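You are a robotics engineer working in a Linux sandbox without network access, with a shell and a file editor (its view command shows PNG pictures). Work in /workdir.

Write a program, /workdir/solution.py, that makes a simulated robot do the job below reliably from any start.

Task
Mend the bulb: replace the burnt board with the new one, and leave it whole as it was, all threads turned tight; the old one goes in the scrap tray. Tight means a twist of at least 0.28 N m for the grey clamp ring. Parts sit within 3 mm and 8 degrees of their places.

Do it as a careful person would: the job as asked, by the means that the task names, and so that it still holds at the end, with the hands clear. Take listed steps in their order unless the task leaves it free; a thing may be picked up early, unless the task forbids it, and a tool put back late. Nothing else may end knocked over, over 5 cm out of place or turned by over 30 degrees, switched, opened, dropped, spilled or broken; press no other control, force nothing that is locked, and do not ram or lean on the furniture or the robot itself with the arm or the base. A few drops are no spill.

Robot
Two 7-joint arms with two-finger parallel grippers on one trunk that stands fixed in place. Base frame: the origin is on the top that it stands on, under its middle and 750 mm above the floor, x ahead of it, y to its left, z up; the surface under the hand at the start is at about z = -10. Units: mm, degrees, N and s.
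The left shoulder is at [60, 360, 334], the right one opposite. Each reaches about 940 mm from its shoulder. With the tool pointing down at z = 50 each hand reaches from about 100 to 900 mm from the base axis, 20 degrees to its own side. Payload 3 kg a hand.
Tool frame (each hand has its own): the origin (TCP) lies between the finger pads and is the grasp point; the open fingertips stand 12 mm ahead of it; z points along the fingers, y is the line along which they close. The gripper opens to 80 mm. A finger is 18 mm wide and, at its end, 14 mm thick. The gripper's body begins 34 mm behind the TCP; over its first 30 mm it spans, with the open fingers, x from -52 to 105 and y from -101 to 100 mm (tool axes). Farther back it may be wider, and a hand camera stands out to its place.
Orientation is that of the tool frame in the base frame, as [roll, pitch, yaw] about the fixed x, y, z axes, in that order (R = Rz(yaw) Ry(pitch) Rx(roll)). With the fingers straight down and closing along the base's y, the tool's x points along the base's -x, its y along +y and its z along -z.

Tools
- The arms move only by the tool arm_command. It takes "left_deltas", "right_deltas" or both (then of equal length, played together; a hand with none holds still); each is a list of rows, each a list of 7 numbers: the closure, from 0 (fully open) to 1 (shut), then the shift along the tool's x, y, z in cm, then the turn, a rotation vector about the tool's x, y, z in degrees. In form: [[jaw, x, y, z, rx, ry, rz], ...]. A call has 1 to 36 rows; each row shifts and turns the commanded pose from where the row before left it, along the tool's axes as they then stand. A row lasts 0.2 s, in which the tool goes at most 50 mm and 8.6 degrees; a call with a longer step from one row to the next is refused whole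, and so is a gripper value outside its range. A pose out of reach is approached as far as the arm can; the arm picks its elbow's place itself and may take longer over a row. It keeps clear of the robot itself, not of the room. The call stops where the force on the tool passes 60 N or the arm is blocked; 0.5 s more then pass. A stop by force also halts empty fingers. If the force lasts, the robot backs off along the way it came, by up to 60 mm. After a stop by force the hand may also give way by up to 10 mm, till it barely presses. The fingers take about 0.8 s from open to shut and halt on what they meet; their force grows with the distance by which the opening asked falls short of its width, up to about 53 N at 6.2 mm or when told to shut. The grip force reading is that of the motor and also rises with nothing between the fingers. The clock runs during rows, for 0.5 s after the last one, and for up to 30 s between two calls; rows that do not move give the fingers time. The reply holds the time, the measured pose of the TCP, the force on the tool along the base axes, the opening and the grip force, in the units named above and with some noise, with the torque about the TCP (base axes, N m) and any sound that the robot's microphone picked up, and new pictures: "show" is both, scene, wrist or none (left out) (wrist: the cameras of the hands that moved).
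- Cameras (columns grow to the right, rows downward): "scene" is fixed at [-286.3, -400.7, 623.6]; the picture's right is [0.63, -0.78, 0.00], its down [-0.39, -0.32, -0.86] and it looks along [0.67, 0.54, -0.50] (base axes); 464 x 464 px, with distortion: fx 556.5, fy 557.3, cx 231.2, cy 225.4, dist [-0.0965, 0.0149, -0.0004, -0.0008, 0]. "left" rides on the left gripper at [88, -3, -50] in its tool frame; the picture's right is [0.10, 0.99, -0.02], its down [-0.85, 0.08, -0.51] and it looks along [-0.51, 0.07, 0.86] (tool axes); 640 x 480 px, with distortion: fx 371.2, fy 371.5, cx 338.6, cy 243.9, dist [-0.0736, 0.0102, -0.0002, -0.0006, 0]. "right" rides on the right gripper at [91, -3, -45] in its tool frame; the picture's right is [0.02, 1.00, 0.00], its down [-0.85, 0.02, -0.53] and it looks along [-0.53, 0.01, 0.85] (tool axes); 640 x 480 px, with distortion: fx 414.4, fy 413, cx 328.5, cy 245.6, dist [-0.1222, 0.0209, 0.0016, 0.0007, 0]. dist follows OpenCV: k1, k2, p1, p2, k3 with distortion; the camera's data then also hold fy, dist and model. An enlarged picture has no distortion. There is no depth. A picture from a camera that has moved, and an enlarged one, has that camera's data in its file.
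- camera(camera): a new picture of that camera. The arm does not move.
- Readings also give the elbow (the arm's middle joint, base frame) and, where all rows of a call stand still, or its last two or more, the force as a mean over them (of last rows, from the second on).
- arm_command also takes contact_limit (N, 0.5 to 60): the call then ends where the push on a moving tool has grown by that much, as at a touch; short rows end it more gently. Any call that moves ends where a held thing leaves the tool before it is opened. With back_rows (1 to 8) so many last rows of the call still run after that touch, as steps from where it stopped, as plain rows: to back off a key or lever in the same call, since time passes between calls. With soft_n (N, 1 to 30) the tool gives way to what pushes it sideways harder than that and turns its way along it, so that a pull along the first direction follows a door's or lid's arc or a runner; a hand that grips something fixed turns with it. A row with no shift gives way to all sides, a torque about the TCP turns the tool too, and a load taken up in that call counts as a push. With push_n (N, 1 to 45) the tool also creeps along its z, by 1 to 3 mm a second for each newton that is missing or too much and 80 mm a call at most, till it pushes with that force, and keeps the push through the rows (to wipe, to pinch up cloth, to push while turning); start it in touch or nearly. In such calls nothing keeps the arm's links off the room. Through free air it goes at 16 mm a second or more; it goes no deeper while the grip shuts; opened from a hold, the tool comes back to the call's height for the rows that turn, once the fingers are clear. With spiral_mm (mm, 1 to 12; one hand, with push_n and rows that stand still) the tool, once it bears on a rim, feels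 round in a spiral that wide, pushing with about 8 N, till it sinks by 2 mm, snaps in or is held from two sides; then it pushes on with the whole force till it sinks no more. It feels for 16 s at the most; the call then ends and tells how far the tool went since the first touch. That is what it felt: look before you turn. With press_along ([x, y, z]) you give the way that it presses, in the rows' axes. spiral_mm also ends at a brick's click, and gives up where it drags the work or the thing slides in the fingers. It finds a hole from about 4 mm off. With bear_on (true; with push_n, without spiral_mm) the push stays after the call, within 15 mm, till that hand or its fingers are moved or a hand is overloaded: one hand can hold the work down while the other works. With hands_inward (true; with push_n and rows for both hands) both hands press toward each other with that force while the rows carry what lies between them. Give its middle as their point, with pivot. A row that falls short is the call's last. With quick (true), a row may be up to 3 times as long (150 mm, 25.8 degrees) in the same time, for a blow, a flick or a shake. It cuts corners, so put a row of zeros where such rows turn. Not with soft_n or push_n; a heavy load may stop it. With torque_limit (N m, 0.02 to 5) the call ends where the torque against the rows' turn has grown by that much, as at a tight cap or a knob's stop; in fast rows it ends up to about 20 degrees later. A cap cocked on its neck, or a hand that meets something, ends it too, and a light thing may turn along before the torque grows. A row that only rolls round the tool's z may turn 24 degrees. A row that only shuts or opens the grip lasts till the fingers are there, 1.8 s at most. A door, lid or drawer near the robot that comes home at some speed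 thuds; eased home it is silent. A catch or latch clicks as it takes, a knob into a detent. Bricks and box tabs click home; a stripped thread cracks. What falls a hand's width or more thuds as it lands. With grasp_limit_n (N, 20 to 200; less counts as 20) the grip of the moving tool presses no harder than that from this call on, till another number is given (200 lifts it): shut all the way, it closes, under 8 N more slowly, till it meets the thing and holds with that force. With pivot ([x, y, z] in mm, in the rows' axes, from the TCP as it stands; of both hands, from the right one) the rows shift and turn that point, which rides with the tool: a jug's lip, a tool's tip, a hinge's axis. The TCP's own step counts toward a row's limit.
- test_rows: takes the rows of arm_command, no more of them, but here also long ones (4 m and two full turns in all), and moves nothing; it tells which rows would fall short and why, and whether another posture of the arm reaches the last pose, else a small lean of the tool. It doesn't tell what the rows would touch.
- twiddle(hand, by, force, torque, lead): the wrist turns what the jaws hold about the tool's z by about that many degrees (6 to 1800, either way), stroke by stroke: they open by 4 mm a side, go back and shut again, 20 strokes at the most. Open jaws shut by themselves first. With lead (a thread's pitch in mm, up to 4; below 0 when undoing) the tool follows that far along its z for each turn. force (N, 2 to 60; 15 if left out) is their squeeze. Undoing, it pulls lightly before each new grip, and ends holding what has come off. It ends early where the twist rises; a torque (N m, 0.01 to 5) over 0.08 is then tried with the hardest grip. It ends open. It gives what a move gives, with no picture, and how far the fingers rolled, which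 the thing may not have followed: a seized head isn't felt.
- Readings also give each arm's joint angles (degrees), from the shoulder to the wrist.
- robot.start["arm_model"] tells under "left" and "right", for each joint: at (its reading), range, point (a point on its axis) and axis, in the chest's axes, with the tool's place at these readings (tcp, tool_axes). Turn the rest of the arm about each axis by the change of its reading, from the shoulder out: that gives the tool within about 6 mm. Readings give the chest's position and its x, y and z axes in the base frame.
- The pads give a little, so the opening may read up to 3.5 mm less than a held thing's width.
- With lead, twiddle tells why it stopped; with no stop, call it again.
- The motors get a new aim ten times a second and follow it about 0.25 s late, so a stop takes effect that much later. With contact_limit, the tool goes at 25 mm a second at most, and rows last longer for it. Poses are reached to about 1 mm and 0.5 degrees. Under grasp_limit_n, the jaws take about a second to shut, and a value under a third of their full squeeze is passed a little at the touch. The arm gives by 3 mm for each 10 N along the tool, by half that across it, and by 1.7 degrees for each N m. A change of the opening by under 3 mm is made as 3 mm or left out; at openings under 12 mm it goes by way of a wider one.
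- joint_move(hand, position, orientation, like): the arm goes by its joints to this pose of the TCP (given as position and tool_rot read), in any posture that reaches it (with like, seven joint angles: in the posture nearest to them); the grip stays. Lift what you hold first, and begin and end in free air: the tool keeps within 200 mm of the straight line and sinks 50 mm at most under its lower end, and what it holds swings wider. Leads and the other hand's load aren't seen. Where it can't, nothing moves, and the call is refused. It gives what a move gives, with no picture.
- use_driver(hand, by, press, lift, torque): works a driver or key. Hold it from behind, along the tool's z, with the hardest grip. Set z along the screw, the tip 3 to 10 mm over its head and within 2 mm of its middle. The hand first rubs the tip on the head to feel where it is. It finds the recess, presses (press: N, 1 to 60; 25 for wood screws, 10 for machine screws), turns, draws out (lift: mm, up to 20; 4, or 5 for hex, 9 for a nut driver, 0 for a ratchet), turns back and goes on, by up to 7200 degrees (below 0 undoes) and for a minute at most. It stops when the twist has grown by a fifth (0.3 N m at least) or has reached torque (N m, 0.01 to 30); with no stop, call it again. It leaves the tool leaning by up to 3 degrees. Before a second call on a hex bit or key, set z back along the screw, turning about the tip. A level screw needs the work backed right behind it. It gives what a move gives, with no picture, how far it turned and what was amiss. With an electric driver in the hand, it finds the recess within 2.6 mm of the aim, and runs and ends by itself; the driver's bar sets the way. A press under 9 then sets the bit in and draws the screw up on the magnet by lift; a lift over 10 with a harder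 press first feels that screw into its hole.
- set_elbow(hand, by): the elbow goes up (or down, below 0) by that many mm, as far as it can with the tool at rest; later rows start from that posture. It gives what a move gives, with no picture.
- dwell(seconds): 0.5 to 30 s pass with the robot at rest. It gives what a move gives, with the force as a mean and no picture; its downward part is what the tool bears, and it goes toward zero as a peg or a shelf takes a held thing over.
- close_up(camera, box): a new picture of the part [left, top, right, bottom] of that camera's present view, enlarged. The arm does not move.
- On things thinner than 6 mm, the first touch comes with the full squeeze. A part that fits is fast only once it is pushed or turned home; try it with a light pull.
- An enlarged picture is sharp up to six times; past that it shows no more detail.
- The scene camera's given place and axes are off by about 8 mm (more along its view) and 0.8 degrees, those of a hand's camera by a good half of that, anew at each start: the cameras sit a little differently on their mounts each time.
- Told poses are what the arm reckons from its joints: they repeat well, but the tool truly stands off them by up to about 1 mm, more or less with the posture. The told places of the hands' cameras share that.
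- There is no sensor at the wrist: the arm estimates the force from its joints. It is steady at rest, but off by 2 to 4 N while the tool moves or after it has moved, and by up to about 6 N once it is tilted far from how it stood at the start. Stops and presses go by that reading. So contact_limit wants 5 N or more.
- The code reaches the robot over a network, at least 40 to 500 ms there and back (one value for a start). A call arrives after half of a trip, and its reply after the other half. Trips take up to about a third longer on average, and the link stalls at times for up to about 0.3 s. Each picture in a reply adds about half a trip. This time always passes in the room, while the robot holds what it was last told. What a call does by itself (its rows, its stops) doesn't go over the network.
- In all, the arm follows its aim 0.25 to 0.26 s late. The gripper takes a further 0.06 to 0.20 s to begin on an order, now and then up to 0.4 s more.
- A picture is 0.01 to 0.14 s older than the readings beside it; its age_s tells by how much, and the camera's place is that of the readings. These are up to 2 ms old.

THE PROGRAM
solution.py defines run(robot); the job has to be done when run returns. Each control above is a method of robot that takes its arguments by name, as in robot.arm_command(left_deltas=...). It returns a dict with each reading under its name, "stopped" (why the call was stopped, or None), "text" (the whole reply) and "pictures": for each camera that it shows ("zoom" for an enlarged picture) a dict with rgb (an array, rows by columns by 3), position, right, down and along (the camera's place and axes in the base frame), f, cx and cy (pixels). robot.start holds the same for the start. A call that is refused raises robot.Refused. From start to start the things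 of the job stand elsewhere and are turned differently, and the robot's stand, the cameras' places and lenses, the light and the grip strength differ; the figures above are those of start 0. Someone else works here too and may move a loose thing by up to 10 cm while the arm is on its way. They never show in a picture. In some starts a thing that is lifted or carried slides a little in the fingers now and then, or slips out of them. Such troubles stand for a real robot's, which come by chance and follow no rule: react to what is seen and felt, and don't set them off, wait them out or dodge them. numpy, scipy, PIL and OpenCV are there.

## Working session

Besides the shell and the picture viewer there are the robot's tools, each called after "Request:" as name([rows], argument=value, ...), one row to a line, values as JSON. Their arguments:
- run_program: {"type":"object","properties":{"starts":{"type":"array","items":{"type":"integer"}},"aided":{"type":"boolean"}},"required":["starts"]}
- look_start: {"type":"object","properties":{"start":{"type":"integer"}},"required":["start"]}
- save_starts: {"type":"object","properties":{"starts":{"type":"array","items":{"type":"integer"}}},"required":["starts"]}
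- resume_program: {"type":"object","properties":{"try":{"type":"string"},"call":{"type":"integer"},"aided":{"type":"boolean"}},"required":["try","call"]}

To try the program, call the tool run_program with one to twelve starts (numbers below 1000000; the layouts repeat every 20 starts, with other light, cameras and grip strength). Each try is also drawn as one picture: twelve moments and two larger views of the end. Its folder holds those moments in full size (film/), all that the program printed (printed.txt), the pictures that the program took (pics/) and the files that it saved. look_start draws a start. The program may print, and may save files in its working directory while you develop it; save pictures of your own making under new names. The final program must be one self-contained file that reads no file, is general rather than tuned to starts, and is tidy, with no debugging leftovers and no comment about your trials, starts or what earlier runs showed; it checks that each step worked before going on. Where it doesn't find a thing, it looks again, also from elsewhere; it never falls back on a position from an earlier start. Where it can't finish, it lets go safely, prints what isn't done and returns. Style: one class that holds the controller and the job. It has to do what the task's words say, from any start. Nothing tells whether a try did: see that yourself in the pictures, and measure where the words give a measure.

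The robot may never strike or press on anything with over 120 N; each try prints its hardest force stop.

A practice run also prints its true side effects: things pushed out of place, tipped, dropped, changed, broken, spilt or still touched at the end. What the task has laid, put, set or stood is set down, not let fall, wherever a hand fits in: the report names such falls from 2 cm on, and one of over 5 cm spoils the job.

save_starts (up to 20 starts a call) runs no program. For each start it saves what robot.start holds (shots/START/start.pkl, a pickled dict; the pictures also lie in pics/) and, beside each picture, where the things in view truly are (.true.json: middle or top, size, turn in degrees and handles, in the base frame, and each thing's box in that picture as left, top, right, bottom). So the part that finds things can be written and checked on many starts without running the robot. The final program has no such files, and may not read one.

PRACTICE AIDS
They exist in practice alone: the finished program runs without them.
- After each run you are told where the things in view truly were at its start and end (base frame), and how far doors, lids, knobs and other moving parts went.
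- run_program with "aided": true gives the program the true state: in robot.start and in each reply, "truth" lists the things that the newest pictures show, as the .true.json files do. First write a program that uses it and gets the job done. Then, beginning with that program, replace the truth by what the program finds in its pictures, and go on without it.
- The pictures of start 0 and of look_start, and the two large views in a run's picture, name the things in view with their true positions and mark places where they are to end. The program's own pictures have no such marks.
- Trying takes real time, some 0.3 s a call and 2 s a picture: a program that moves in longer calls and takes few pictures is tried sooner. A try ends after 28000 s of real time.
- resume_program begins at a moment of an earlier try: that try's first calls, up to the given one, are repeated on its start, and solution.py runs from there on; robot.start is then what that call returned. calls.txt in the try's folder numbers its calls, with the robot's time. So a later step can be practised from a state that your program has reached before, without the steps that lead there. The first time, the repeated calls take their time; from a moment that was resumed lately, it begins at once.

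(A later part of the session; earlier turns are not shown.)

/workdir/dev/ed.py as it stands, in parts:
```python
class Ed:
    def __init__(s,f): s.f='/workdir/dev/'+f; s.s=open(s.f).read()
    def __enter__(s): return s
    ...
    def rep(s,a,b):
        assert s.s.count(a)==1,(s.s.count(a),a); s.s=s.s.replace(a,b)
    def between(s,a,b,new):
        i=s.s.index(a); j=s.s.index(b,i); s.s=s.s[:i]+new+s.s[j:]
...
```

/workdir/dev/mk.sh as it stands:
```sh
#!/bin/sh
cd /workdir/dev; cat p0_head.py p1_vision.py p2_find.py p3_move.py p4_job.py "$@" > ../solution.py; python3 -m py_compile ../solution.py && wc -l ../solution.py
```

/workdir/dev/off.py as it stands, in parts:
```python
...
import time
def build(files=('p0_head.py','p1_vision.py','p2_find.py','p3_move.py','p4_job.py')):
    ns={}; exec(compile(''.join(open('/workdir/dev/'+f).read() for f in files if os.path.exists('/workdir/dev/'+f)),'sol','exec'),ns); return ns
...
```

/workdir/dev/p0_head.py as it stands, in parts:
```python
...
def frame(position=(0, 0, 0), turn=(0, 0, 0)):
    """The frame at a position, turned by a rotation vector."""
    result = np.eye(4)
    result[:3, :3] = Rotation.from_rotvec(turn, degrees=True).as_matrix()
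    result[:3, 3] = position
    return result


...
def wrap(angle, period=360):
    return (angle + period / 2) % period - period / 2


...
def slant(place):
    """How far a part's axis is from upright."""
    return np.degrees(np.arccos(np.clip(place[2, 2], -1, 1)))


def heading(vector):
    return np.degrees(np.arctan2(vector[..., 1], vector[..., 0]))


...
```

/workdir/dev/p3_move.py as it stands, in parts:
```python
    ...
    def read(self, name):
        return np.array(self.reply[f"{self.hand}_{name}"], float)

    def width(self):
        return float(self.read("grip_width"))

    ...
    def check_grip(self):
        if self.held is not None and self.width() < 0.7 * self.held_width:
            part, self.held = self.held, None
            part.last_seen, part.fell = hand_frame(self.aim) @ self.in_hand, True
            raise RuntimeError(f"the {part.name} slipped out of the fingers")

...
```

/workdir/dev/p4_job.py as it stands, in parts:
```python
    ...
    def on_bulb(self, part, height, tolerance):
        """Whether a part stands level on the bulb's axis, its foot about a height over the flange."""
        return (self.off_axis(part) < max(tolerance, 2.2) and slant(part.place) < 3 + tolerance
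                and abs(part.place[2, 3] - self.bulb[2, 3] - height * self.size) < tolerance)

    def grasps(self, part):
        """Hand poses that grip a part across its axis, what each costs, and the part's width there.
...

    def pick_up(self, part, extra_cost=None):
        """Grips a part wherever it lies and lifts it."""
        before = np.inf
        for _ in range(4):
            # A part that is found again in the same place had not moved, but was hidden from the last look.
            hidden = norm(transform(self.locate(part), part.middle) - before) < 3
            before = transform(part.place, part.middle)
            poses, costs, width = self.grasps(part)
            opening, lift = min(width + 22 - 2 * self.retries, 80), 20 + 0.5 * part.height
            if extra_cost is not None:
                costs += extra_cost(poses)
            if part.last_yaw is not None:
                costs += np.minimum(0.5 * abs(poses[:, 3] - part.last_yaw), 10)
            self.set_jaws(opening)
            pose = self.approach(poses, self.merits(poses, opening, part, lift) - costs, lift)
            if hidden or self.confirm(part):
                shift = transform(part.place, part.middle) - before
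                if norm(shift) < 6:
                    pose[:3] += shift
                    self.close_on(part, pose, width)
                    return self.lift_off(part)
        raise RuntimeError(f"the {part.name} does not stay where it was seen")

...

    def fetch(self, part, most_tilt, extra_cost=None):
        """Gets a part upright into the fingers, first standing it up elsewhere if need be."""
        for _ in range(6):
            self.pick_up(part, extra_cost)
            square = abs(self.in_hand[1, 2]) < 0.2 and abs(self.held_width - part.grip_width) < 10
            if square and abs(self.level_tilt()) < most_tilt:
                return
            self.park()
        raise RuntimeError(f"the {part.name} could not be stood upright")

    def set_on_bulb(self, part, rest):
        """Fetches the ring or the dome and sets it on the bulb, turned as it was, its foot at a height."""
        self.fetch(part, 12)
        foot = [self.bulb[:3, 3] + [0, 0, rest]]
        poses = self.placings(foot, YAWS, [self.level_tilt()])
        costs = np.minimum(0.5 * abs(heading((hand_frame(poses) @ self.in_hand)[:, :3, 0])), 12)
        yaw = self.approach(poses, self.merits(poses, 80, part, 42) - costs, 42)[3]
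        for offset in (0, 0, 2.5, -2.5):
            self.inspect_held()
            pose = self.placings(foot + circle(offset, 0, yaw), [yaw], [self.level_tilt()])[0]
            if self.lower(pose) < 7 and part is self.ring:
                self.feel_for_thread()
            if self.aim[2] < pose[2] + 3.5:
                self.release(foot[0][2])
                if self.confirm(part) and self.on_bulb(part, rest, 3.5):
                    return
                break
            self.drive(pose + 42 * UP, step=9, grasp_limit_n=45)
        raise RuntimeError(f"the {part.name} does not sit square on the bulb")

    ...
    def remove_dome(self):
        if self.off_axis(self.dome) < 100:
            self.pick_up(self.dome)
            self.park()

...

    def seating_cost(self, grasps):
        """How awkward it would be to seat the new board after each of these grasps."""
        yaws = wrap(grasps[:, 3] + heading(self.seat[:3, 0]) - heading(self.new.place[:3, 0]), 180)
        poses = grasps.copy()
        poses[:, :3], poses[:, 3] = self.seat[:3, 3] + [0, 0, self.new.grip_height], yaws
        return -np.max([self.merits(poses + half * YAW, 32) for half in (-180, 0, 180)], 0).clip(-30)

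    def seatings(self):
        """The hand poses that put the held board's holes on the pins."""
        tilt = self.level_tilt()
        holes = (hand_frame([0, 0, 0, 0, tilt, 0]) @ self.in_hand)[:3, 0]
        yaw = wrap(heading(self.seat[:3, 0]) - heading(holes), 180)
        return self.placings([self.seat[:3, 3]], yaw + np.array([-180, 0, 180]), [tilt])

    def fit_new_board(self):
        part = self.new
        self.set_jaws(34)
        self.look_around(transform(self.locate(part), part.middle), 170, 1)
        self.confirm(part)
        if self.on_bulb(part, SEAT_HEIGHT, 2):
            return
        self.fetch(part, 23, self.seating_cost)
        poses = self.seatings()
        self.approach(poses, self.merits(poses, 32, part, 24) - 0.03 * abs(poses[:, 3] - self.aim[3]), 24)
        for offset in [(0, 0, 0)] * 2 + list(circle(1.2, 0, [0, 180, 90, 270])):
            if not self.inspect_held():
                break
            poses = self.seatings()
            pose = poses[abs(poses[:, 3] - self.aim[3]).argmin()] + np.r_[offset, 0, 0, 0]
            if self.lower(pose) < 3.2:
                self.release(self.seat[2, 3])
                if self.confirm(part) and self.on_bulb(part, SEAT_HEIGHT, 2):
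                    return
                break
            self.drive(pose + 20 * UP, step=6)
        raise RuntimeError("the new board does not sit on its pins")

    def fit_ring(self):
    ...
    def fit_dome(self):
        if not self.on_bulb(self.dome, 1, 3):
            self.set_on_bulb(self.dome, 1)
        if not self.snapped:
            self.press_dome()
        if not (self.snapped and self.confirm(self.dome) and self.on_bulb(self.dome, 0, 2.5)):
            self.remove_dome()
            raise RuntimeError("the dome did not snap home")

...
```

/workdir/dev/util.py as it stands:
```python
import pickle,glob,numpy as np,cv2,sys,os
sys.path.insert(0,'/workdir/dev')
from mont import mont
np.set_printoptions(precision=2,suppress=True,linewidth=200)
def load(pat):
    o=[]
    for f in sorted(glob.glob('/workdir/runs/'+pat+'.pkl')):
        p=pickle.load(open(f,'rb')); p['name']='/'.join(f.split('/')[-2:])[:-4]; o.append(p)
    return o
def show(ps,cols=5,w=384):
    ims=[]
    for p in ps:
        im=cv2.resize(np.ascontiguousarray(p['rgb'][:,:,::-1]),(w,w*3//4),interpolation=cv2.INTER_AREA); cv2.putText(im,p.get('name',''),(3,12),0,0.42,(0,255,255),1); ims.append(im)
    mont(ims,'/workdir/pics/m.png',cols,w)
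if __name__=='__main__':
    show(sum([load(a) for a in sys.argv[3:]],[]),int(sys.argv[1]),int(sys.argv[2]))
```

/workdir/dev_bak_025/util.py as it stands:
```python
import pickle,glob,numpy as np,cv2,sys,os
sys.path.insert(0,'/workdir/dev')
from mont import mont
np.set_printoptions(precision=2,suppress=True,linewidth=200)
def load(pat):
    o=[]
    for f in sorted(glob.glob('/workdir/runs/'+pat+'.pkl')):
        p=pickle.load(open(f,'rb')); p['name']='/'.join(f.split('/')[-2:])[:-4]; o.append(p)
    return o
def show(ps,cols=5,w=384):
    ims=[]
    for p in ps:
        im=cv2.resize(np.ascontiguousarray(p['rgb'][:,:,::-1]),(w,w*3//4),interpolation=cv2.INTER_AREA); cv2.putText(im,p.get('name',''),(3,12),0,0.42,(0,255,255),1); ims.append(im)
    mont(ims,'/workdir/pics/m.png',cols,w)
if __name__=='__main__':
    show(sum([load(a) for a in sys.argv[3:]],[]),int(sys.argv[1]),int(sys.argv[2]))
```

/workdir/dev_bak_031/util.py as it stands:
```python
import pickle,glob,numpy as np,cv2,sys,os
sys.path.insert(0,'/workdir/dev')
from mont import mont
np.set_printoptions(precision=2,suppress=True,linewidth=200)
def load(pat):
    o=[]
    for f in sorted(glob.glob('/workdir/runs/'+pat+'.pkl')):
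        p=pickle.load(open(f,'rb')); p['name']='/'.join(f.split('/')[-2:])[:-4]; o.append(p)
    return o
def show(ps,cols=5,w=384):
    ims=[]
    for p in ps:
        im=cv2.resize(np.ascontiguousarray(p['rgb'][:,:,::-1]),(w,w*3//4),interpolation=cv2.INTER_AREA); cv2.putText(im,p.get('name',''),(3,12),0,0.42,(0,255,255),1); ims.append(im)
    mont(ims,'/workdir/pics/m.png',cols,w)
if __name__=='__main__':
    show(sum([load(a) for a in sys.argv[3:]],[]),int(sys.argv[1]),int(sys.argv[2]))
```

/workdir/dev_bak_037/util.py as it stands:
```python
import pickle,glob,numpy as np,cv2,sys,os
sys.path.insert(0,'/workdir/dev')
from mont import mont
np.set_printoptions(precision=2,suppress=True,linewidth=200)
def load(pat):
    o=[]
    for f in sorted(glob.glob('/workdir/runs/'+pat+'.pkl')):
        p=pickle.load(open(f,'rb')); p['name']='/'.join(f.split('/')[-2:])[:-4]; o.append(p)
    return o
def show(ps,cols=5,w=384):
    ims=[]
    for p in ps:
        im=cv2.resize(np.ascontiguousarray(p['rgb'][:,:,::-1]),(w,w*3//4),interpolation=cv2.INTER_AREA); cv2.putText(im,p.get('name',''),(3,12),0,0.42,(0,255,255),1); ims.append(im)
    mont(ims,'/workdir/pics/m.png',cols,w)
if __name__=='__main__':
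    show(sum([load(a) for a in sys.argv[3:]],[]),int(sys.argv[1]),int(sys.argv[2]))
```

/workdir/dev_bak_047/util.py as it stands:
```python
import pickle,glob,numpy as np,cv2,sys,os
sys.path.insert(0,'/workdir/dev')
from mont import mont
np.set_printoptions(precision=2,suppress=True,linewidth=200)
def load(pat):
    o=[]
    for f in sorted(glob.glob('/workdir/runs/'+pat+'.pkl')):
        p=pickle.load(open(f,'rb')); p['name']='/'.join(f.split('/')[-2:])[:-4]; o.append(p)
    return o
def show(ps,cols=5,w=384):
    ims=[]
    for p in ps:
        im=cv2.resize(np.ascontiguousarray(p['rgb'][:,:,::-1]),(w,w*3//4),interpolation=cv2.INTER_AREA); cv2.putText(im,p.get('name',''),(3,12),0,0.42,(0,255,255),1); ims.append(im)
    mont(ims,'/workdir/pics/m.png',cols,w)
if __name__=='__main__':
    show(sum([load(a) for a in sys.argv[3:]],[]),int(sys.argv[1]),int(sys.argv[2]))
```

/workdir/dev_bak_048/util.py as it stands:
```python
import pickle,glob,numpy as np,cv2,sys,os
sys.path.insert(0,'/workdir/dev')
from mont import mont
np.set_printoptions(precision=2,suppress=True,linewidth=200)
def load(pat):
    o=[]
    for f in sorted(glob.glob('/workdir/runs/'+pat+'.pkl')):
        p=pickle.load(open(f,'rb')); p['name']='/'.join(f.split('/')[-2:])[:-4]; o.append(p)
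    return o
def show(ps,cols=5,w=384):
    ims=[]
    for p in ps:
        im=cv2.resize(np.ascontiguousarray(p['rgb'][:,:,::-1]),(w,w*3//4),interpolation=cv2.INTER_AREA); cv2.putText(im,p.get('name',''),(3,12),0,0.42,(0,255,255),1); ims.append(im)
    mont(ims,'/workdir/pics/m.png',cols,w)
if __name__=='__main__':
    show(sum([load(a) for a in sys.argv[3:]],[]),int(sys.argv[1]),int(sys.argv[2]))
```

```bash
cd /workdir/dev; cat > /tmp/e.py <<'E'
import sys; sys.path.insert(0,'/workdir/dev')
from ed import Ed
with Ed('p3_move.py') as e:
    e.rep('''        if self.held is not None and self.width() < 0.7 * self.held_width:
''','''        gone = "left the tool" in (self.reply["stopped"] or "")
        if self.held is not None and (gone or self.width() < 0.7 * self.held_width):
''')
with Ed('p4_job.py') as e:
    e.rep('''    def pick_up(self, part, extra_cost=None):
        """Grips a part wherever it lies and lifts it."""''','''    def seating_cost(self, part, grasps, seats):
        """How awkward it would be, after each of these grasps, to bring a part to one of these places."""
        merits = []
        for seat, turns in product(seats, (-1, 0, 1)):
            poses = grasps.copy()
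            poses[:, :3] = seat[:3, 3] + [0, 0, part.grip_height]
            poses[:, 3] = wrap(grasps[:, 3] + heading(seat[:3, 0]) - heading(part.place[:3, 0])) + 360 * turns
            merits.append(self.merits(poses, part.grip_width + 20, part))
        return -np.max(merits, 0).clip(-30)

    def pick_up(self, part, seats=()):
        """Grips a part wherever it lies, in a way that suits the places it may go to, and lifts it."""''')
    e.rep('''            if extra_cost is not None:
                costs += extra_cost(poses)
''','''            if seats:
                costs += self.seating_cost(part, poses, seats)
''')
    e.rep('def fetch(self, part, most_tilt, extra_cost=None):','def fetch(self, part, most_tilt, seats):')
    e.rep('self.pick_up(part, extra_cost)','self.pick_up(part, seats)')
    e.rep('self.fetch(part, 12)\n','self.fetch(part, 12, [self.bulb] if part is self.dome else [])\n')
    e.rep('self.fetch(part, 23, self.seating_cost)','self.fetch(part, 23, [self.seat, self.seat @ frame(turn=[0, 0, 180])])')
    e.between('''    def seating_cost(self, grasps):''','''    def seatings(self):''','')
E
python3 /tmp/e.py; cat ed.py; grep -n "def seatings" -B6 -A3 p4_job.py
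```

```text
class Ed:
    def __init__(s,f): s.f='/workdir/dev/'+f; s.s=open(s.f).read()
    def __enter__(s): return s
    def __exit__(s,t,*a):
        if t is None: open(s.f,'w').write(s.s)
    def rep(s,a,b):
        assert s.s.count(a)==1,(s.s.count(a),a); s.s=s.s.replace(a,b)
    def between(s,a,b,new):
        i=s.s.index(a); j=s.s.index(b,i); s.s=s.s[:i]+new+s.s[j:]
    def method(s,name,new):
        import re
        i=s.s.index(f'    def {name}('); m=re.search(r'\n(    def |    @|    # ---|\ndef )',s.s[i+5:]); j=i+5+m.start()+1 if m else len(s.s)
        s.s=s.s[:i]+(new.strip('\n')+'\n\n' if new else '')+s.s[j:]
437-    def measure_pins(self):
438-        views = self.look_around(self.bulb[:3, 3] + [0, 0, 8], 135, 3, 34)
439-        self.seat = self.find_pins(views)
440-        if self.seat is None:
441-            raise RuntimeError("the two pins are not to be seen")
442-
443:    def seatings(self):
444-        """The hand poses that put the held board's holes on the pins."""
445-        tilt = self.level_tilt()
446-        holes = (hand_frame([0, 0, 0, 0, tilt, 0]) @ self.in_hand)[:3, 0]
```

```bash
cd /workdir/dev; cat > /tmp/e.py <<'E'
import sys; sys.path.insert(0,'/workdir/dev')
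from ed import Ed
with Ed('p4_job.py') as e:
    e.rep('            if seats:\n','            if seats and slant(part.place) < 40:\n')
    e.rep('[self.bulb] if part is self.dome else []','[self.bulb] if part is self.dome and not self.retries else []')
E
python3 /tmp/e.py; ./mk.sh wrap.py
```

```text
1638 ../solution.py
```

Request:
run_program(starts=[131,135,138,139,140,141,142,143,144,145,146,147], aided=true)

```text
start 131: the program ran to its end; ended at 567 s after 316 calls; force stops 0; side effects: none; picture: runs/055_start131/film.png
truly, at the start (base frame, mm): new board middle [358.0, -70.0, 3.0], turned 74.0 degrees; white bulb dome middle [292.0, 78.0, 96.0], turned -87.0 degrees; scrap tray top [182.0, -15.0, -3.0], turned -130.0 degrees; frosted plastic cup middle [549.0, -348.0, 56.0], turned 170.0 degrees; leaflet middle [568.0, -22.0, 124.0], turned -85.0 degrees; spray bottle middle [351.0, -362.0, 128.0], turned -100.0 degrees
truly, at the end (base frame, mm): white bulb dome middle [292.0, 78.0, 96.0], turned -89.0 degrees; leaflet middle [568.0, -22.0, 124.0], turned -85.0 degrees; scrap tray middle [183.0, -15.0, 5.0], turned -130.0 degrees
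OK real 807 s 397 MB

start 135: the program ran to its end; ended at 579 s after 316 calls; force stops 0; side effects: none; picture: runs/055_start135/film.png
truly, at the start (base frame, mm): new board middle [185.0, 50.0, 2.0], turned -121.0 degrees; white bulb dome middle [314.0, 143.0, 102.0], turned -86.0 degrees; scrap tray top [405.0, 21.0, -6.0], turned -96.0 degrees; spray bottle middle [588.0, -208.0, 125.0], turned 151.0 degrees; copper armature middle [358.0, 289.0, 46.0], turned 149.0 degrees; leaflet middle [575.0, 181.0, 124.0], turned -87.0 degrees; scrap tray middle [405.0, 21.0, 2.0], turned -96.0 degrees
truly, at the end (base frame, mm): white bulb dome middle [314.0, 143.0, 102.0], turned -85.0 degrees; burnt board middle [404.0, 22.0, 5.0], turned -87.0 degrees; scrap tray top [405.0, 21.0, -6.0], turned -96.0 degrees; scrap tray middle [405.0, 21.0, 2.0], turned -96.0 degrees; leaflet middle [575.0, 181.0, 124.0], turned -87.0 degrees; copper armature middle [358.0, 289.0, 46.0], turned 149.0 degrees; spray bottle middle [588.0, -208.0, 125.0], turned 151.0 degrees
OK real 898 s 398 MB

start 138: the program ran to its end; ended at 537 s after 327 calls; force stops 0; side effects: none; picture: runs/055_start138/film.png
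truly, at the start (base frame, mm): new board middle [235.0, -100.0, 3.0], turned -179.0 degrees; white bulb dome middle [245.0, 66.0, 95.0], turned -90.0 degrees; scrap tray top [259.0, -235.0, -4.0], turned -90.0 degrees; leaflet middle [430.0, 79.0, 129.0], turned -100.0 degrees; copper armature middle [576.0, 407.0, 50.0], turned -29.0 degrees; frosted plastic cup middle [265.0, 444.0, 55.0], turned -164.0 degrees
truly, at the end (base frame, mm): white bulb dome middle [245.0, 66.0, 95.0], turned -91.0 degrees; burnt board middle [262.0, -235.0, 7.0], turned -90.0 degrees; scrap tray top [259.0, -235.0, -4.0], turned -90.0 degrees; leaflet middle [430.0, 79.0, 129.0], turned -100.0 degrees; scrap tray middle [259.0, -235.0, 4.0], turned -90.0 degrees
OK real 819 s 397 MB

start 139: the program ran to its end; ended at 681 s after 341 calls; force stops 0; side effects: none; picture: runs/055_start139/film.png
truly, at the start (base frame, mm): new board middle [204.0, -117.0, 4.0], turned -104.0 degrees; white bulb dome middle [326.0, 74.0, 100.0], turned -86.0 degrees; scrap tray top [394.0, -65.0, -3.0], turned -75.0 degrees; leaflet middle [575.0, 142.0, 135.0], turned -85.0 degrees; copper armature middle [422.0, -262.0, 46.0], turned 93.0 degrees; scrap tray middle [394.0, -65.0, 5.0], turned -75.0 degrees
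truly, at the end (base frame, mm): white bulb dome middle [326.0, 74.0, 100.0], turned -86.0 degrees; burnt board middle [395.0, -63.0, 8.0], turned -83.0 degrees; scrap tray top [394.0, -65.0, -3.0], turned -75.0 degrees; scrap tray middle [394.0, -65.0, 5.0], turned -75.0 degrees; leaflet middle [575.0, 142.0, 135.0], turned -85.0 degrees; copper armature middle [422.0, -262.0, 46.0], turned 93.0 degrees
OK real 884 s 396 MB

start 140: the program ran to its end; ended at 537 s after 327 calls; force stops 0; side effects: none; picture: runs/055_start140/film.png
truly, at the start (base frame, mm): new board middle [219.0, -33.0, 1.0], turned -15.0 degrees; white bulb dome middle [348.0, 76.0, 99.0], turned -89.0 degrees; scrap tray top [368.0, -128.0, -6.0], turned -81.0 degrees; leaflet middle [561.0, 184.0, 123.0], turned -98.0 degrees; spray bottle middle [343.0, 233.0, 125.0], turned 62.0 degrees
truly, at the end (base frame, mm): white bulb dome middle [348.0, 76.0, 99.0], turned -90.0 degrees; burnt board middle [369.0, -128.0, 5.0], turned -89.0 degrees; scrap tray top [368.0, -128.0, -6.0], turned -81.0 degrees; spray bottle middle [343.0, 233.0, 125.0], turned 62.0 degrees; leaflet middle [561.0, 184.0, 123.0], turned -98.0 degrees; scrap tray middle [368.0, -128.0, 3.0], turned -81.0 degrees
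OK real 792 s 398 MB

start 141: the program ran to its end; ended at 552 s after 330 calls; force stops 0; side effects: none; picture: runs/055_start141/film.png
truly, at the start (base frame, mm): new board middle [156.0, 207.0, 7.0], turned 146.0 degrees; white bulb dome middle [281.0, 245.0, 101.0], turned -86.0 degrees; scrap tray top [285.0, -19.0, 1.0], turned 67.0 degrees; frosted plastic cup middle [429.0, 591.0, 59.0], turned -133.0 degrees; leaflet middle [465.0, 175.0, 131.0], turned -89.0 degrees
truly, at the end (base frame, mm): white bulb dome middle [281.0, 245.0, 101.0], turned -87.0 degrees; burnt board middle [287.0, -19.0, 11.0], turned -87.0 degrees; scrap tray top [285.0, -19.0, 1.0], turned 67.0 degrees; leaflet middle [465.0, 175.0, 131.0], turned -89.0 degrees; scrap tray middle [285.0, -19.0, 9.0], turned 67.0 degrees
OK real 853 s 399 MB

start 142: the program ran to its end; ended at 500 s after 307 calls; force stops 0; side effects: none; picture: runs/055_start142/film.png
truly, at the start (base frame, mm): new board middle [279.0, -21.0, 9.0], turned 95.0 degrees; white bulb dome middle [373.0, 116.0, 104.0], turned -88.0 degrees; scrap tray top [359.0, -54.0, 3.0], turned 91.0 degrees; copper armature middle [307.0, 277.0, 57.0], turned -122.0 degrees; leaflet middle [545.0, 40.0, 124.0], turned -92.0 degrees; spray bottle middle [456.0, -331.0, 134.0], turned -139.0 degrees
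truly, at the end (base frame, mm): white bulb dome middle [373.0, 116.0, 104.0], turned -88.0 degrees; burnt board middle [360.0, -53.0, 13.0], turned -87.0 degrees; scrap tray top [359.0, -54.0, 3.0], turned 91.0 degrees; leaflet middle [545.0, 40.0, 124.0], turned -92.0 degrees; scrap tray middle [359.0, -54.0, 11.0], turned 91.0 degrees; copper armature middle [307.0, 277.0, 57.0], turned -122.0 degrees
OK real 764 s 396 MB

start 143: the program ran to its end; ended at 565 s after 298 calls; force stops 0; side effects: none; picture: runs/055_start143/film.png
truly, at the start (base frame, mm): new board middle [363.0, -131.0, 8.0], turned 66.0 degrees; white bulb dome middle [342.0, 142.0, 97.0], turned -96.0 degrees; scrap tray top [355.0, -24.0, 2.0], turned -93.0 degrees; leaflet middle [615.0, 197.0, 131.0], turned -99.0 degrees; spray bottle middle [520.0, 572.0, 133.0], turned -67.0 degrees; scrap tray middle [355.0, -24.0, 10.0], turned -93.0 degrees
truly, at the end (base frame, mm): white bulb dome middle [342.0, 142.0, 97.0], turned -94.0 degrees; burnt board middle [355.0, -22.0, 12.0], turned -106.0 degrees; scrap tray top [355.0, -23.0, 2.0], turned -93.0 degrees; scrap tray middle [355.0, -23.0, 10.0], turned -93.0 degrees; leaflet middle [615.0, 197.0, 131.0], turned -99.0 degrees
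OK real 833 s 396 MB

start 144: the program ran to its end; ended at 520 s after 287 calls; force stops 0; side effects: none; picture: runs/055_start144/film.png
truly, at the start (base frame, mm): new board middle [135.0, 184.0, 10.0], turned 162.0 degrees; white bulb dome middle [214.0, 138.0, 106.0], turned -93.0 degrees; scrap tray top [158.0, -46.0, 3.0], turned -131.0 degrees; frosted plastic cup middle [359.0, 568.0, 62.0], turned 117.0 degrees; leaflet middle [432.0, 144.0, 135.0], turned -80.0 degrees; copper armature middle [214.0, 504.0, 53.0], turned -25.0 degrees
truly, at the end (base frame, mm): white bulb dome middle [214.0, 138.0, 106.0], turned -94.0 degrees; burnt board middle [158.0, -45.0, 14.0], turned 26.0 degrees; scrap tray top [158.0, -46.0, 3.0], turned -131.0 degrees; leaflet middle [432.0, 144.0, 135.0], turned -80.0 degrees; scrap tray middle [158.0, -46.0, 12.0], turned -131.0 degrees
OK real 776 s 398 MB

start 145: the program ran to its end; ended at 550 s after 338 calls; force stops 0; side effects: none; picture: runs/055_start145/film.png
truly, at the start (base frame, mm): new board middle [271.0, -130.0, 7.0], turned -104.0 degrees; white bulb dome middle [314.0, 74.0, 99.0], turned -86.0 degrees; scrap tray top [387.0, -35.0, 1.0], turned 45.0 degrees; leaflet middle [581.0, 108.0, 125.0], turned -86.0 degrees; scrap tray middle [387.0, -35.0, 9.0], turned 45.0 degrees
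truly, at the end (base frame, mm): white bulb dome middle [314.0, 74.0, 99.0], turned -86.0 degrees; burnt board middle [388.0, -35.0, 11.0], turned -86.0 degrees; scrap tray top [388.0, -35.0, 1.0], turned 45.0 degrees; scrap tray middle [388.0, -35.0, 9.0], turned 45.0 degrees; leaflet middle [581.0, 108.0, 125.0], turned -86.0 degrees
OK real 811 s 405 MB

start 146: the program ran to its end; ended at 522 s after 295 calls; force stops 0; side effects: none; picture: runs/055_start146/film.png
truly, at the start (base frame, mm): new board middle [263.0, 64.0, 7.0], turned -37.0 degrees; white bulb dome middle [374.0, 157.0, 108.0], turned -96.0 degrees; scrap tray top [313.0, -57.0, 0.0], turned -99.0 degrees; spray bottle middle [491.0, 534.0, 130.0], turned 102.0 degrees; leaflet middle [632.0, 117.0, 139.0], turned -95.0 degrees
truly, at the end (base frame, mm): white bulb dome middle [374.0, 157.0, 108.0], turned -96.0 degrees; burnt board middle [313.0, -57.0, 11.0], turned -96.0 degrees; scrap tray top [313.0, -57.0, 0.0], turned -99.0 degrees; scrap tray middle [313.0, -57.0, 8.0], turned -99.0 degrees; leaflet middle [632.0, 117.0, 139.0], turned -95.0 degrees
OK real 812 s 398 MB

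start 147: the program ran to its end; ended at 464 s after 280 calls; force stops 0; side effects: none; picture: runs/055_start147/film.png
truly, at the start (base frame, mm): new board middle [194.0, 64.0, 3.0], turned -90.0 degrees; white bulb dome middle [364.0, 65.0, 104.0], turned -91.0 degrees; scrap tray top [294.0, -99.0, -4.0], turned -43.0 degrees; leaflet middle [627.0, -32.0, 115.0], turned -88.0 degrees; spray bottle middle [666.0, -350.0, 127.0], turned 48.0 degrees; scrap tray middle [294.0, -99.0, 5.0], turned -43.0 degrees
truly, at the end (base frame, mm): white bulb dome middle [364.0, 65.0, 104.0], turned -91.0 degrees; burnt board middle [294.0, -99.0, 8.0], turned -87.0 degrees; scrap tray top [294.0, -99.0, -4.0], turned -43.0 degrees; scrap tray middle [294.0, -99.0, 5.0], turned -43.0 degrees; leaflet middle [627.0, -32.0, 115.0], turned -88.0 degrees
OK real 726 s 397 MB
```

```bash
cd /workdir/dev; grep "CONFIRM.*burnt" ../runs/055_start131/log.txt | cut -c1-200; cat t18.py; python3 t18.py '05[345]*' 2>&1 | cut -c1-200
```

```text
CONFIRM 23 burnt board [291.6  78.3  78.8] ax[-0.  -0.1 57.3] yaw0.0 was [291.9  77.5  78.6] sup 0.99 TRUE [292.0, 78.0] [78.0, 98.0] tilt0 yaw-87.0
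CONFIRM 25 burnt board [182.9 -12.9  -2.6] ax[-0.2  0.  57.3] yaw-9.9 was [182.9 -14.3  -3. ] sup 1.00 TRUE [183.0, -13.0] [-3.0, 17.0] tilt0 yaw-97.0
from off import *
import re
for f in sorted(x for g in sys.argv[1:] for x in glob.glob(f'/workdir/runs/{g}/log.txt')):
    run=f.split('/')[-2]; L=open(f).read().split('\n')
    k=[i for i,l in enumerate(L) if 'torque_0.' in l]
    if not k: continue
    o=[]; 
    g=lambda l:(float(re.search(r'\] \[[^,]*, [^,]*, ([^]]*)\] F',l)[1]),float(re.search(r'Mz (\S+)',l)[1]))
    y,mz=g(L[k[-1]]); row=re.search(r'in row (\d+)',L[k[-1]]); o.append(f'stop r{row and row[1]} {wrap(y-g(L[k[-1]-1])[0]):.0f} Mz{mz-g(L[k[-1]+1])[1]:+.2f} |')
    for l in L[k[-1]+1:]:
        if l.startswith('TWIST'): o.append('|')
        if l.startswith('CONFIRM'): o.append(l.split()[-1]); break
        if ' n2 ' in l: o.append('%.1f'%g(l)[1])
    try: y0=load(run+'/*measure_ring*')[0]['truth']['grey clamp ring']['yaw']
    except Exception: y0=None
    print(run[4:].replace('start',''),*o,'from',y0,'dome',[l.split()[-1][3:] for l in L if re.match(r'(HELD|CONFIRM) \d+ dome',l)][-3:])
102 stop r6 -23 Mz-0.34 | 0.5 0.7 0.5 0.6 0.9 0.7 1.1 1.2 | 1.0 1.1 0.9 0.9 0.9 0.4 0.8 1.2 1.4 | yaw-118.0 from -88.0 dome ['-88.0', '-86.0', '-86.0']
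104 stop r11 -85 Mz-0.28 | 0.3 0.7 0.5 0.5 0.7 1.0 0.8 1.1 0.9 0.6 0.9 1.3 | 1.0 0.9 | yaw-75.0 from -93.0 dome ['-93.0', '-94.0', '-94.0']
105 stop r5 -11 Mz-0.12 | 0.3 0.5 0.5 0.5 1.0 1.2 | 0.8 0.8 1.2 1.1 | yaw15.0 from -86.0 dome ['-86.0', '-86.0', '-86.0']
108 stop r6 -27 Mz-0.67 | 0.7 1.0 1.1 1.2 1.2 1.2 | 1.3 1.1 1.0 1.1 1.2 1.3 1.3 1.4 1.7 1.6 | yaw-129.0 from -87.0 dome ['-88.0', '-88.0', '-88.0']
109 stop r9 -74 Mz-0.17 | 0.4 0.3 0.7 0.6 1.0 1.3 1.1 | 0.8 0.6 0.7 0.6 0.6 1.3 1.2 | yaw178.0 from -95.0 dome ['-95.0', '-95.0', '-96.0']
117 stop r4 -6 Mz-0.27 | 0.2 0.0 -0.0 0.3 0.7 0.8 0.7 0.9 0.9 0.9 0.7 0.6 | 0.7 0.6 0.6 0.6 0.7 0.3 0.4 0.9 1.1 0.9 0.9 0.8 | yaw-111.0 from -95.0 dome ['-94.0', '-94.0', '-94.0']
119 stop r8 -62 Mz-0.13 | 0.3 0.6 0.3 0.7 0.5 1.0 0.5 1.0 1.1 1.2 | 0.6 0.9 1.1 1.1 | yaw-162.0 from -86.0 dome ['-85.0', '-85.0', '-85.0']
120 stop r5 -26 Mz-0.34 | 0.4 0.8 0.9 0.8 0.8 0.9 1.1 1.2 1.3 1.2 0.9 0.8 | 1.1 1.1 0.8 0.7 0.4 0.3 0.8 1.2 1.1 1.2 1.0 0.8 | yaw-119.0 from -89.0 dome ['-89.0', '-89.0', '-89.0']
121 stop r11 -86 Mz-0.15 | 0.6 0.7 0.6 0.9 0.9 1.1 0.9 1.0 1.1 1.0 0.7 0.8 | 0.4 0.9 0.6 0.6 0.9 1.2 1.2 1.2 1.2 1.0 0.9 0.7 | yaw177.0 from -86.0 dome ['-87.0', '-88.0', '-88.0']
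122 stop r13 -116 Mz+0.01 | 0.2 1.1 0.9 0.9 0.6 0.6 0.6 0.4 0.3 1.1 1.1 | 1.1 0.8 0.7 0.7 0.6 0.5 0.3 0.2 0.2 0.8 0.9 1.0 | yaw-21.0 from -88.0 dome ['-87.0', '-87.0', '-87.0']
123 stop r8 -49 Mz-0.34 | 0.4 0.4 0.4 -0.1 0.5 0.1 0.2 0.2 0.6 0.8 0.6 0.9 | 0.5 0.8 0.6 1.1 1.0 | yaw172.0 from -96.0 dome ['-95.0', '-95.0', '-95.0']
124 stop r11 -86 Mz-0.06 | 0.2 -0.1 0.0 0.3 0.4 0.5 0.2 0.3 0.6 0.7 1.0 0.6 | 0.7 0.7 0.9 0.6 0.6 0.5 0.5 0.2 0.3 0.9 0.5 0.5 | yaw-74.0 from -93.0 dome ['-93.0', '-93.0', '-93.0']
125 stop r11 -92 Mz-0.23 | -0.1 0.2 0.4 0.3 0.3 0.4 0.7 0.6 0.7 0.5 0.4 0.4 | 0.6 0.5 0.4 0.2 0.2 0.1 0.7 0.7 0.8 0.6 0.5 0.5 | yaw-72.0 from -86.0 dome ['-86.0', '-86.0', '-86.0']
126 stop r6 -32 Mz-0.12 | 0.2 0.0 0.5 0.7 0.7 0.7 0.5 0.6 0.5 0.3 0.2 0.4 | 0.4 0.2 0.3 0.2 0.2 0.8 0.7 0.6 0.6 0.4 0.3 0.4 | yaw-114.0 from -96.0 dome ['-95.0', '-97.0', '-97.0']
127 stop r9 -73 Mz-0.39 | 0.0 0.6 0.4 0.7 0.9 0.8 1.0 1.2 1.3 0.8 1.6 1.5 | 1.4 1.6 1.4 1.3 1.3 1.2 1.1 1.1 1.4 1.4 1.3 1.1 | yaw171.0 from -91.0 dome ['-92.0', '-92.0', '-92.0']
128 stop r6 -27 Mz-0.02 | 0.0 0.2 0.3 0.3 0.5 0.2 0.1 0.5 0.6 0.8 0.8 0.9 | 0.1 0.9 1.0 1.1 1.1 0.9 0.7 0.6 0.5 0.3 0.0 0.5 | yaw-119.0 from -87.0 dome ['-88.0', '-89.0', '-89.0']
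129 stop r4 -11 Mz-0.20 | 0.7 0.4 0.4 0.9 1.2 1.1 1.1 0.8 0.9 0.7 0.6 0.3 | 0.7 0.4 0.4 0.7 1.0 1.2 1.0 0.9 0.9 0.8 0.6 0.3 | yaw-92.0 from -95.0 dome ['-95.0', '-95.0', '-95.0']
130 stop r4 -6 Mz+0.04 | 0.3 0.2 0.0 0.8 0.7 0.6 0.3 0.2 0.6 0.9 0.9 0.8 | 1.1 1.1 | yaw35.0 from -84.0 dome ['-84.0', '-84.0', '-84.0']
131 stop r11 -87 Mz-0.12 | -0.0 -0.0 0.1 0.4 0.4 0.6 0.6 0.7 0.6 0.9 0.8 | 1.0 1.0 0.8 0.8 0.5 0.5 0.4 0.3 0.6 0.9 1.1 1.0 | yaw-69.0 from -87.0 dome ['15.0', '17.0', '17.0']
132 stop r8 -48 Mz-0.39 | 0.3 0.7 0.6 0.9 0.7 | 1.0 0.9 | yaw-138.0 from -85.0 dome ['-84.0', '-84.0', '-84.0']
133 stop r12 -114 Mz+0.03 | 0.4 0.3 0.6 0.3 0.8 0.7 0.9 0.9 | 0.8 0.9 0.9 0.7 0.7 1.0 1.4 1.2 | yaw-105.0 from -88.0 dome ['-89.0', '-89.0', '-90.0']
134 stop r5 -12 Mz-0.11 | 0.5 0.4 0.1 0.6 0.6 0.7 0.7 0.8 0.8 0.9 0.7 0.7 | 0.9 0.7 0.5 0.3 0.2 -0.1 -0.2 0.7 0.9 1.0 0.9 0.8 | yaw-102.0 from -92.0 dome ['-92.0', '-92.0', '-92.0']
135 stop r13 -119 Mz-0.29 | 0.2 0.3 0.5 0.6 0.8 0.7 1.0 0.8 1.0 0.9 0.7 0.5 | 0.9 0.8 0.5 0.6 0.5 0.4 0.5 1.2 1.0 1.0 1.0 0.8 | yaw-86.0 from -86.0 dome ['-147.0', '-144.0', '-144.0']
137 stop r6 -22 Mz-0.41 | 0.1 0.2 0.6 0.3 0.6 0.6 0.8 1.0 1.0 | 0.6 0.7 1.3 0.9 1.1 1.3 | yaw-136.0 from -95.0 dome ['-94.0', '-92.0', '-92.0']
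131 stop r13 -109 Mz-0.31 | 0.7 0.2 0.8 0.8 0.5 0.8 0.8 0.8 0.5 0.6 0.6 0.5 | 0.7 0.4 0.2 -0.1 0.7 0.8 0.8 | yaw-80.0 from -87.0 dome ['-87.0', '-89.0', '-89.0']
135 stop r9 -56 Mz+0.05 | 0.2 0.1 0.3 0.4 0.5 0.3 0.4 0.2 0.3 0.8 0.6 0.6 | 0.3 0.7 0.8 0.9 1.0 | yaw-96.0 from -86.0 dome ['-85.0', '-85.0', '-85.0']
138 stop r9 -69 Mz-0.05 | 0.4 0.5 0.4 0.4 0.7 0.7 0.8 1.0 1.0 | 0.8 0.8 0.9 0.5 0.5 0.2 0.5 0.9 1.1 0.9 0.9 0.9 | yaw-119.0 from -90.0 dome ['-91.0', '-91.0', '-91.0']
139 stop r11 -98 Mz-0.18 | 0.2 0.4 0.2 0.1 0.7 1.1 1.1 | 0.8 0.6 0.3 0.3 0.8 1.3 1.1 0.9 0.7 0.5 0.5 0.3 | yaw-61.0 from -86.0 dome ['-86.0', '-86.0', '-86.0']
140 stop r9 -59 Mz-0.21 | 0.7 0.4 0.5 0.9 0.9 1.0 0.9 1.3 1.1 1.2 1.3 | 1.4 1.3 | yaw-85.0 from -89.0 dome ['-90.0', '-90.0', '-90.0']
141 stop r7 -34 Mz+0.23 | 0.4 0.4 0.3 0.6 0.7 0.6 0.9 1.1 0.5 0.8 0.7 0.5 | 0.7 0.6 0.6 0.2 0.4 0.3 0.2 0.7 1.0 1.0 0.8 0.7 | yaw-51.0 from -86.0 dome ['-86.0', '-87.0', '-87.0']
142 stop r8 -49 Mz-0.10 | 0.4 0.4 0.4 0.3 0.7 0.4 0.6 1.1 1.1 1.0 0.9 0.9 | 1.0 0.9 0.9 0.8 0.7 0.7 0.6 1.2 1.2 | yaw-25.0 from -88.0 dome ['-88.0', '-88.0', '-88.0']
143 stop r6 -33 Mz-0.47 | 0.4 0.4 0.5 0.3 0.3 0.1 0.2 0.5 0.3 0.5 0.5 0.6 | 0.3 0.7 0.7 0.9 0.8 0.5 0.1 0.4 0.5 0.0 0.1 0.5 | yaw-140.0 from -96.0 dome ['-94.0', '-94.0', '-94.0']
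144 stop r10 -83 Mz-0.30 | 0.2 0.6 0.8 0.8 1.0 1.0 1.1 1.2 | 0.9 1.2 1.4 1.2 1.1 0.7 1.3 1.5 1.4 | yaw-76.0 from -93.0 dome ['-94.0', '-94.0', '-94.0']
145 stop r12 -96 Mz-0.48 | 0.3 0.3 0.4 0.6 0.7 0.7 0.9 0.9 0.8 0.9 1.0 0.8 | 1.1 1.2 | yaw-85.0 from -86.0 dome ['-86.0', '-86.0', '-86.0']
146 stop r5 -14 Mz+0.02 | -0.1 0.1 0.5 0.6 0.6 0.7 0.7 0.6 0.5 0.5 0.3 0.2 | 0.5 0.3 0.2 0.1 0.4 0.8 0.8 0.8 0.4 0.4 0.5 0.4 | yaw-115.0 from -96.0 dome ['-96.0', '-96.0', '-96.0']
147 stop r5 -21 Mz-0.05 | -0.1 -0.1 1.1 1.4 | 0.8 0.7 1.2 1.4 | yaw-107.0 from -91.0 dome ['-91.0', '-91.0', '-91.0']
```

View /workdir/runs/055_start131/film.png

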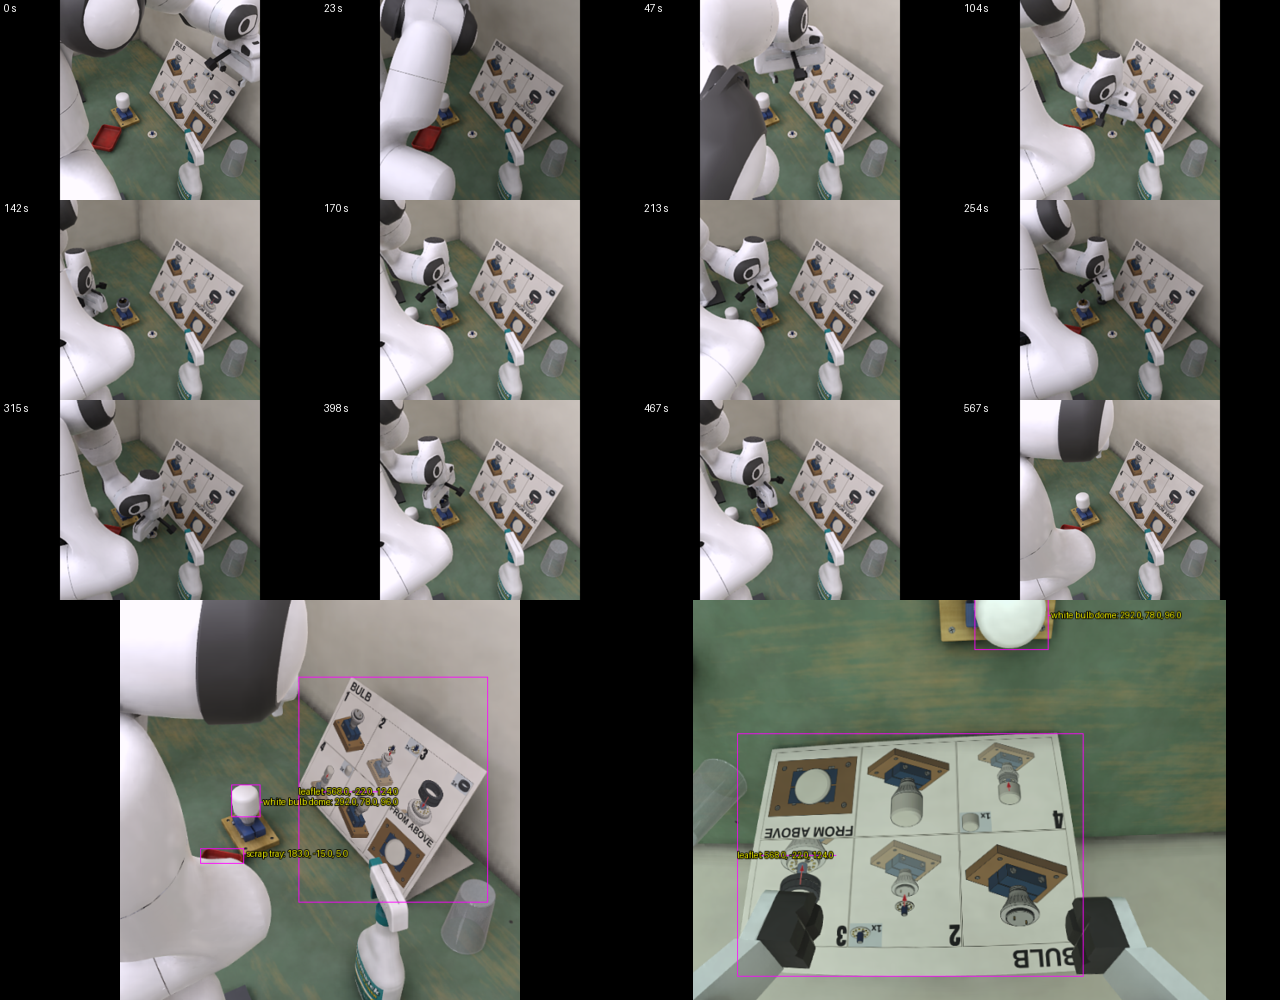

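```bash
cd /workdir/dev; cat > t29.py <<'E'
from util import *
n=0
for r in sorted(glob.glob('/workdir/runs/0[45]*')):
    run=r.split('/')[-1]; fs=sorted(glob.glob(r+'/[0-9]*.pkl'))
    if not fs or not os.path.exists(r+'/log.txt'): continue
    L=open(r+'/log.txt').read()
    if 'STEP fit_dome' not in L: continue
    c=int(L.split('STEP fit_dome call ')[1].split()[0]); ps=[pickle.load(open(f,'rb')) for f in fs[-25:]]
    before=[p for p in ps if p['call']<=c]; after=[p for p in ps if p['call']>c]
    if not before or 'grey clamp ring' not in before[-1]['truth']: continue
    g=lambda p:(p['truth']['grey clamp ring']['yaw'],p['truth']['grey clamp ring']['foot_top_z'][0])
    n+=1
    if any(abs((g(p)[0]-g(before[-1])[0]+180)%360-180)>1 for p in after): print(run,g(before[-1]),[g(p) for p in after], [l[:80] for l in L.split('STEP fit_dome')[1].split('\n') if l.startswith(('LOWER','Mishap','FAULT'))])
print(n)
E
python3 t29.py
```

```text
82
```

```bash
cd /workdir/dev; ls ../runs | cut -c1-3 | uniq -c | tr '\n' ' '; echo; for f in ../runs/0[345]*/log.txt; do v=$(awk '/STEP fit_dome/,0' $f | grep "^LOWER\|^Mishap\|^FAULT" | cut -c1-60 | tr '\n' ' '); n=$(echo "$v" | grep -o LOWER | wc -l); [ $n -gt 1 ] && echo $(basename $(dirname $f)) $v; done; for f in ../runs/05*/log.txt; do awk '/STEP fit_dome/,0' $f | grep "^LOWER" | cut -d' ' -f2; done | tr '\n' ' '
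```

```text
      1 002       1 004       1 005       1 006       1 007       1 008       1 009       1 010       1 011       4 012       1 013       1 016      10 017       9 018       1 019       4 020       1 021       8 022       1 023       1 024       9 025      10 026      10 027       8 028       1 029       1 030       8 031       1 032       1 033       1 034      12 035      12 036      12 037      12 038       1 039       1 040       1 041       1 042       1 043       1 044       1 045       1 046      12 047      12 048       3 049      12 050      12 051      12 052      12 053      12 054      12 055 
035_start1132 FAULT at [211.2 161.5 143.8] Mishap: the dome slipped out of the fingers Mishap: the hand finds no free way LOWER 1.0 LOWER 0.5 LOWER 0.4 LOWER -1.7 LOWER 0.1 LOWER -1.3 Mishap: the dome could not be stood upright LOWER 0.5 LOWER -0.1 LOWER 0.3 LOWER 0.2 LOWER 0.5 LOWER -0.4 Mishap: the dome could not be stood upright LOWER 1.0 LOWER -0.5 LOWER -0.0 LOWER 0.3 LOWER 0.2 LOWER -0.5 Mishap: the dome could not be stood upright LOWER 0.3 LOWER 0.3 LOWER -0.2 LOWER 0.2 LOWER 0.1 LOWER -0.0 Mishap: the dome could not be stood upright
035_start58 LOWER 18.5 LOWER 17.2 LOWER -0.2
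036_start1009 LOWER -0.8 LOWER -1.4 LOWER 0.3
037_start1132 FAULT at [217.4 90. 141.6] Mishap: the dome slipped out of the fingers LOWER 0.8 LOWER -0.8 LOWER -1.1
047_start96 LOWER 1.4 LOWER 1.3
050_start110 LOWER 0.1 LOWER 0.4
051_start1219 LOWER -0.4 LOWER -1.0 LOWER -0.5
051_start1364 LOWER 1.1 LOWER 0.5 LOWER -0.2 LOWER -0.1
052_start1202 LOWER 0.2 LOWER -0.2 LOWER 0.1
052_start1327 FAULT at [379.9 30.7 171.3] Mishap: the dome slipped out of the fingers LOWER 0.2 LOWER -0.0 LOWER 0.9
0.1 0.4 0.3 0.6 0.9 1.3 1.0 1.1 0.2 1.0 1.1 1.1 0.6 -0.4 -1.0 -0.5 -0.5 0.8 -0.0 0.9 0.5 1.1 0.5 -0.2 -0.1 0.6 -0.2 -0.6 0.6 0.5 0.8 0.2 -0.2 0.1 0.8 0.2 -0.0 0.9 -0.4 0.5 1.2 -0.0 0.3 0.4 0.2 1.3 0.9 0.9 1.0 0.3 1.0 -0.0 0.8 -0.3 0.8 0.8 0.9 0.5 -1.1 0.9 -0.5 0.6 2.7 0.7 0.3 -0.3 -1.4 1.1 0.3 0.7 -0.3 -0.1 0.9 0.2 0.3 0.7 0.2 
```

```bash
cd /workdir/dev; cat > /tmp/e.py <<'E'
import sys; sys.path.insert(0,'/workdir/dev')
from ed import Ed
with Ed('p4_job.py') as e:
    e.rep('''        if not self.on_bulb(self.dome, 1, 3):
            self.set_on_bulb(self.dome, 1)
''','''        if not self.on_bulb(self.dome, 1, 3):
            if self.retries in (1, 2):
                # A dome that fell or came down on the ring may have knocked it loose.
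                self.remove_dome()
                self.fit_ring()
            self.set_on_bulb(self.dome, 1, tries=4 if self.retries else 1)
''')
    e.rep('def set_on_bulb(self, part, rest):','def set_on_bulb(self, part, rest, tries=4):')
    e.rep('for offset in (0, 0, 2.5, -2.5):','for offset in (0, 0, 2.5, -2.5)[:tries]:')
E
python3 /tmp/e.py; ./mk.sh wrap.py
```

```text
1642 ../solution.py
```

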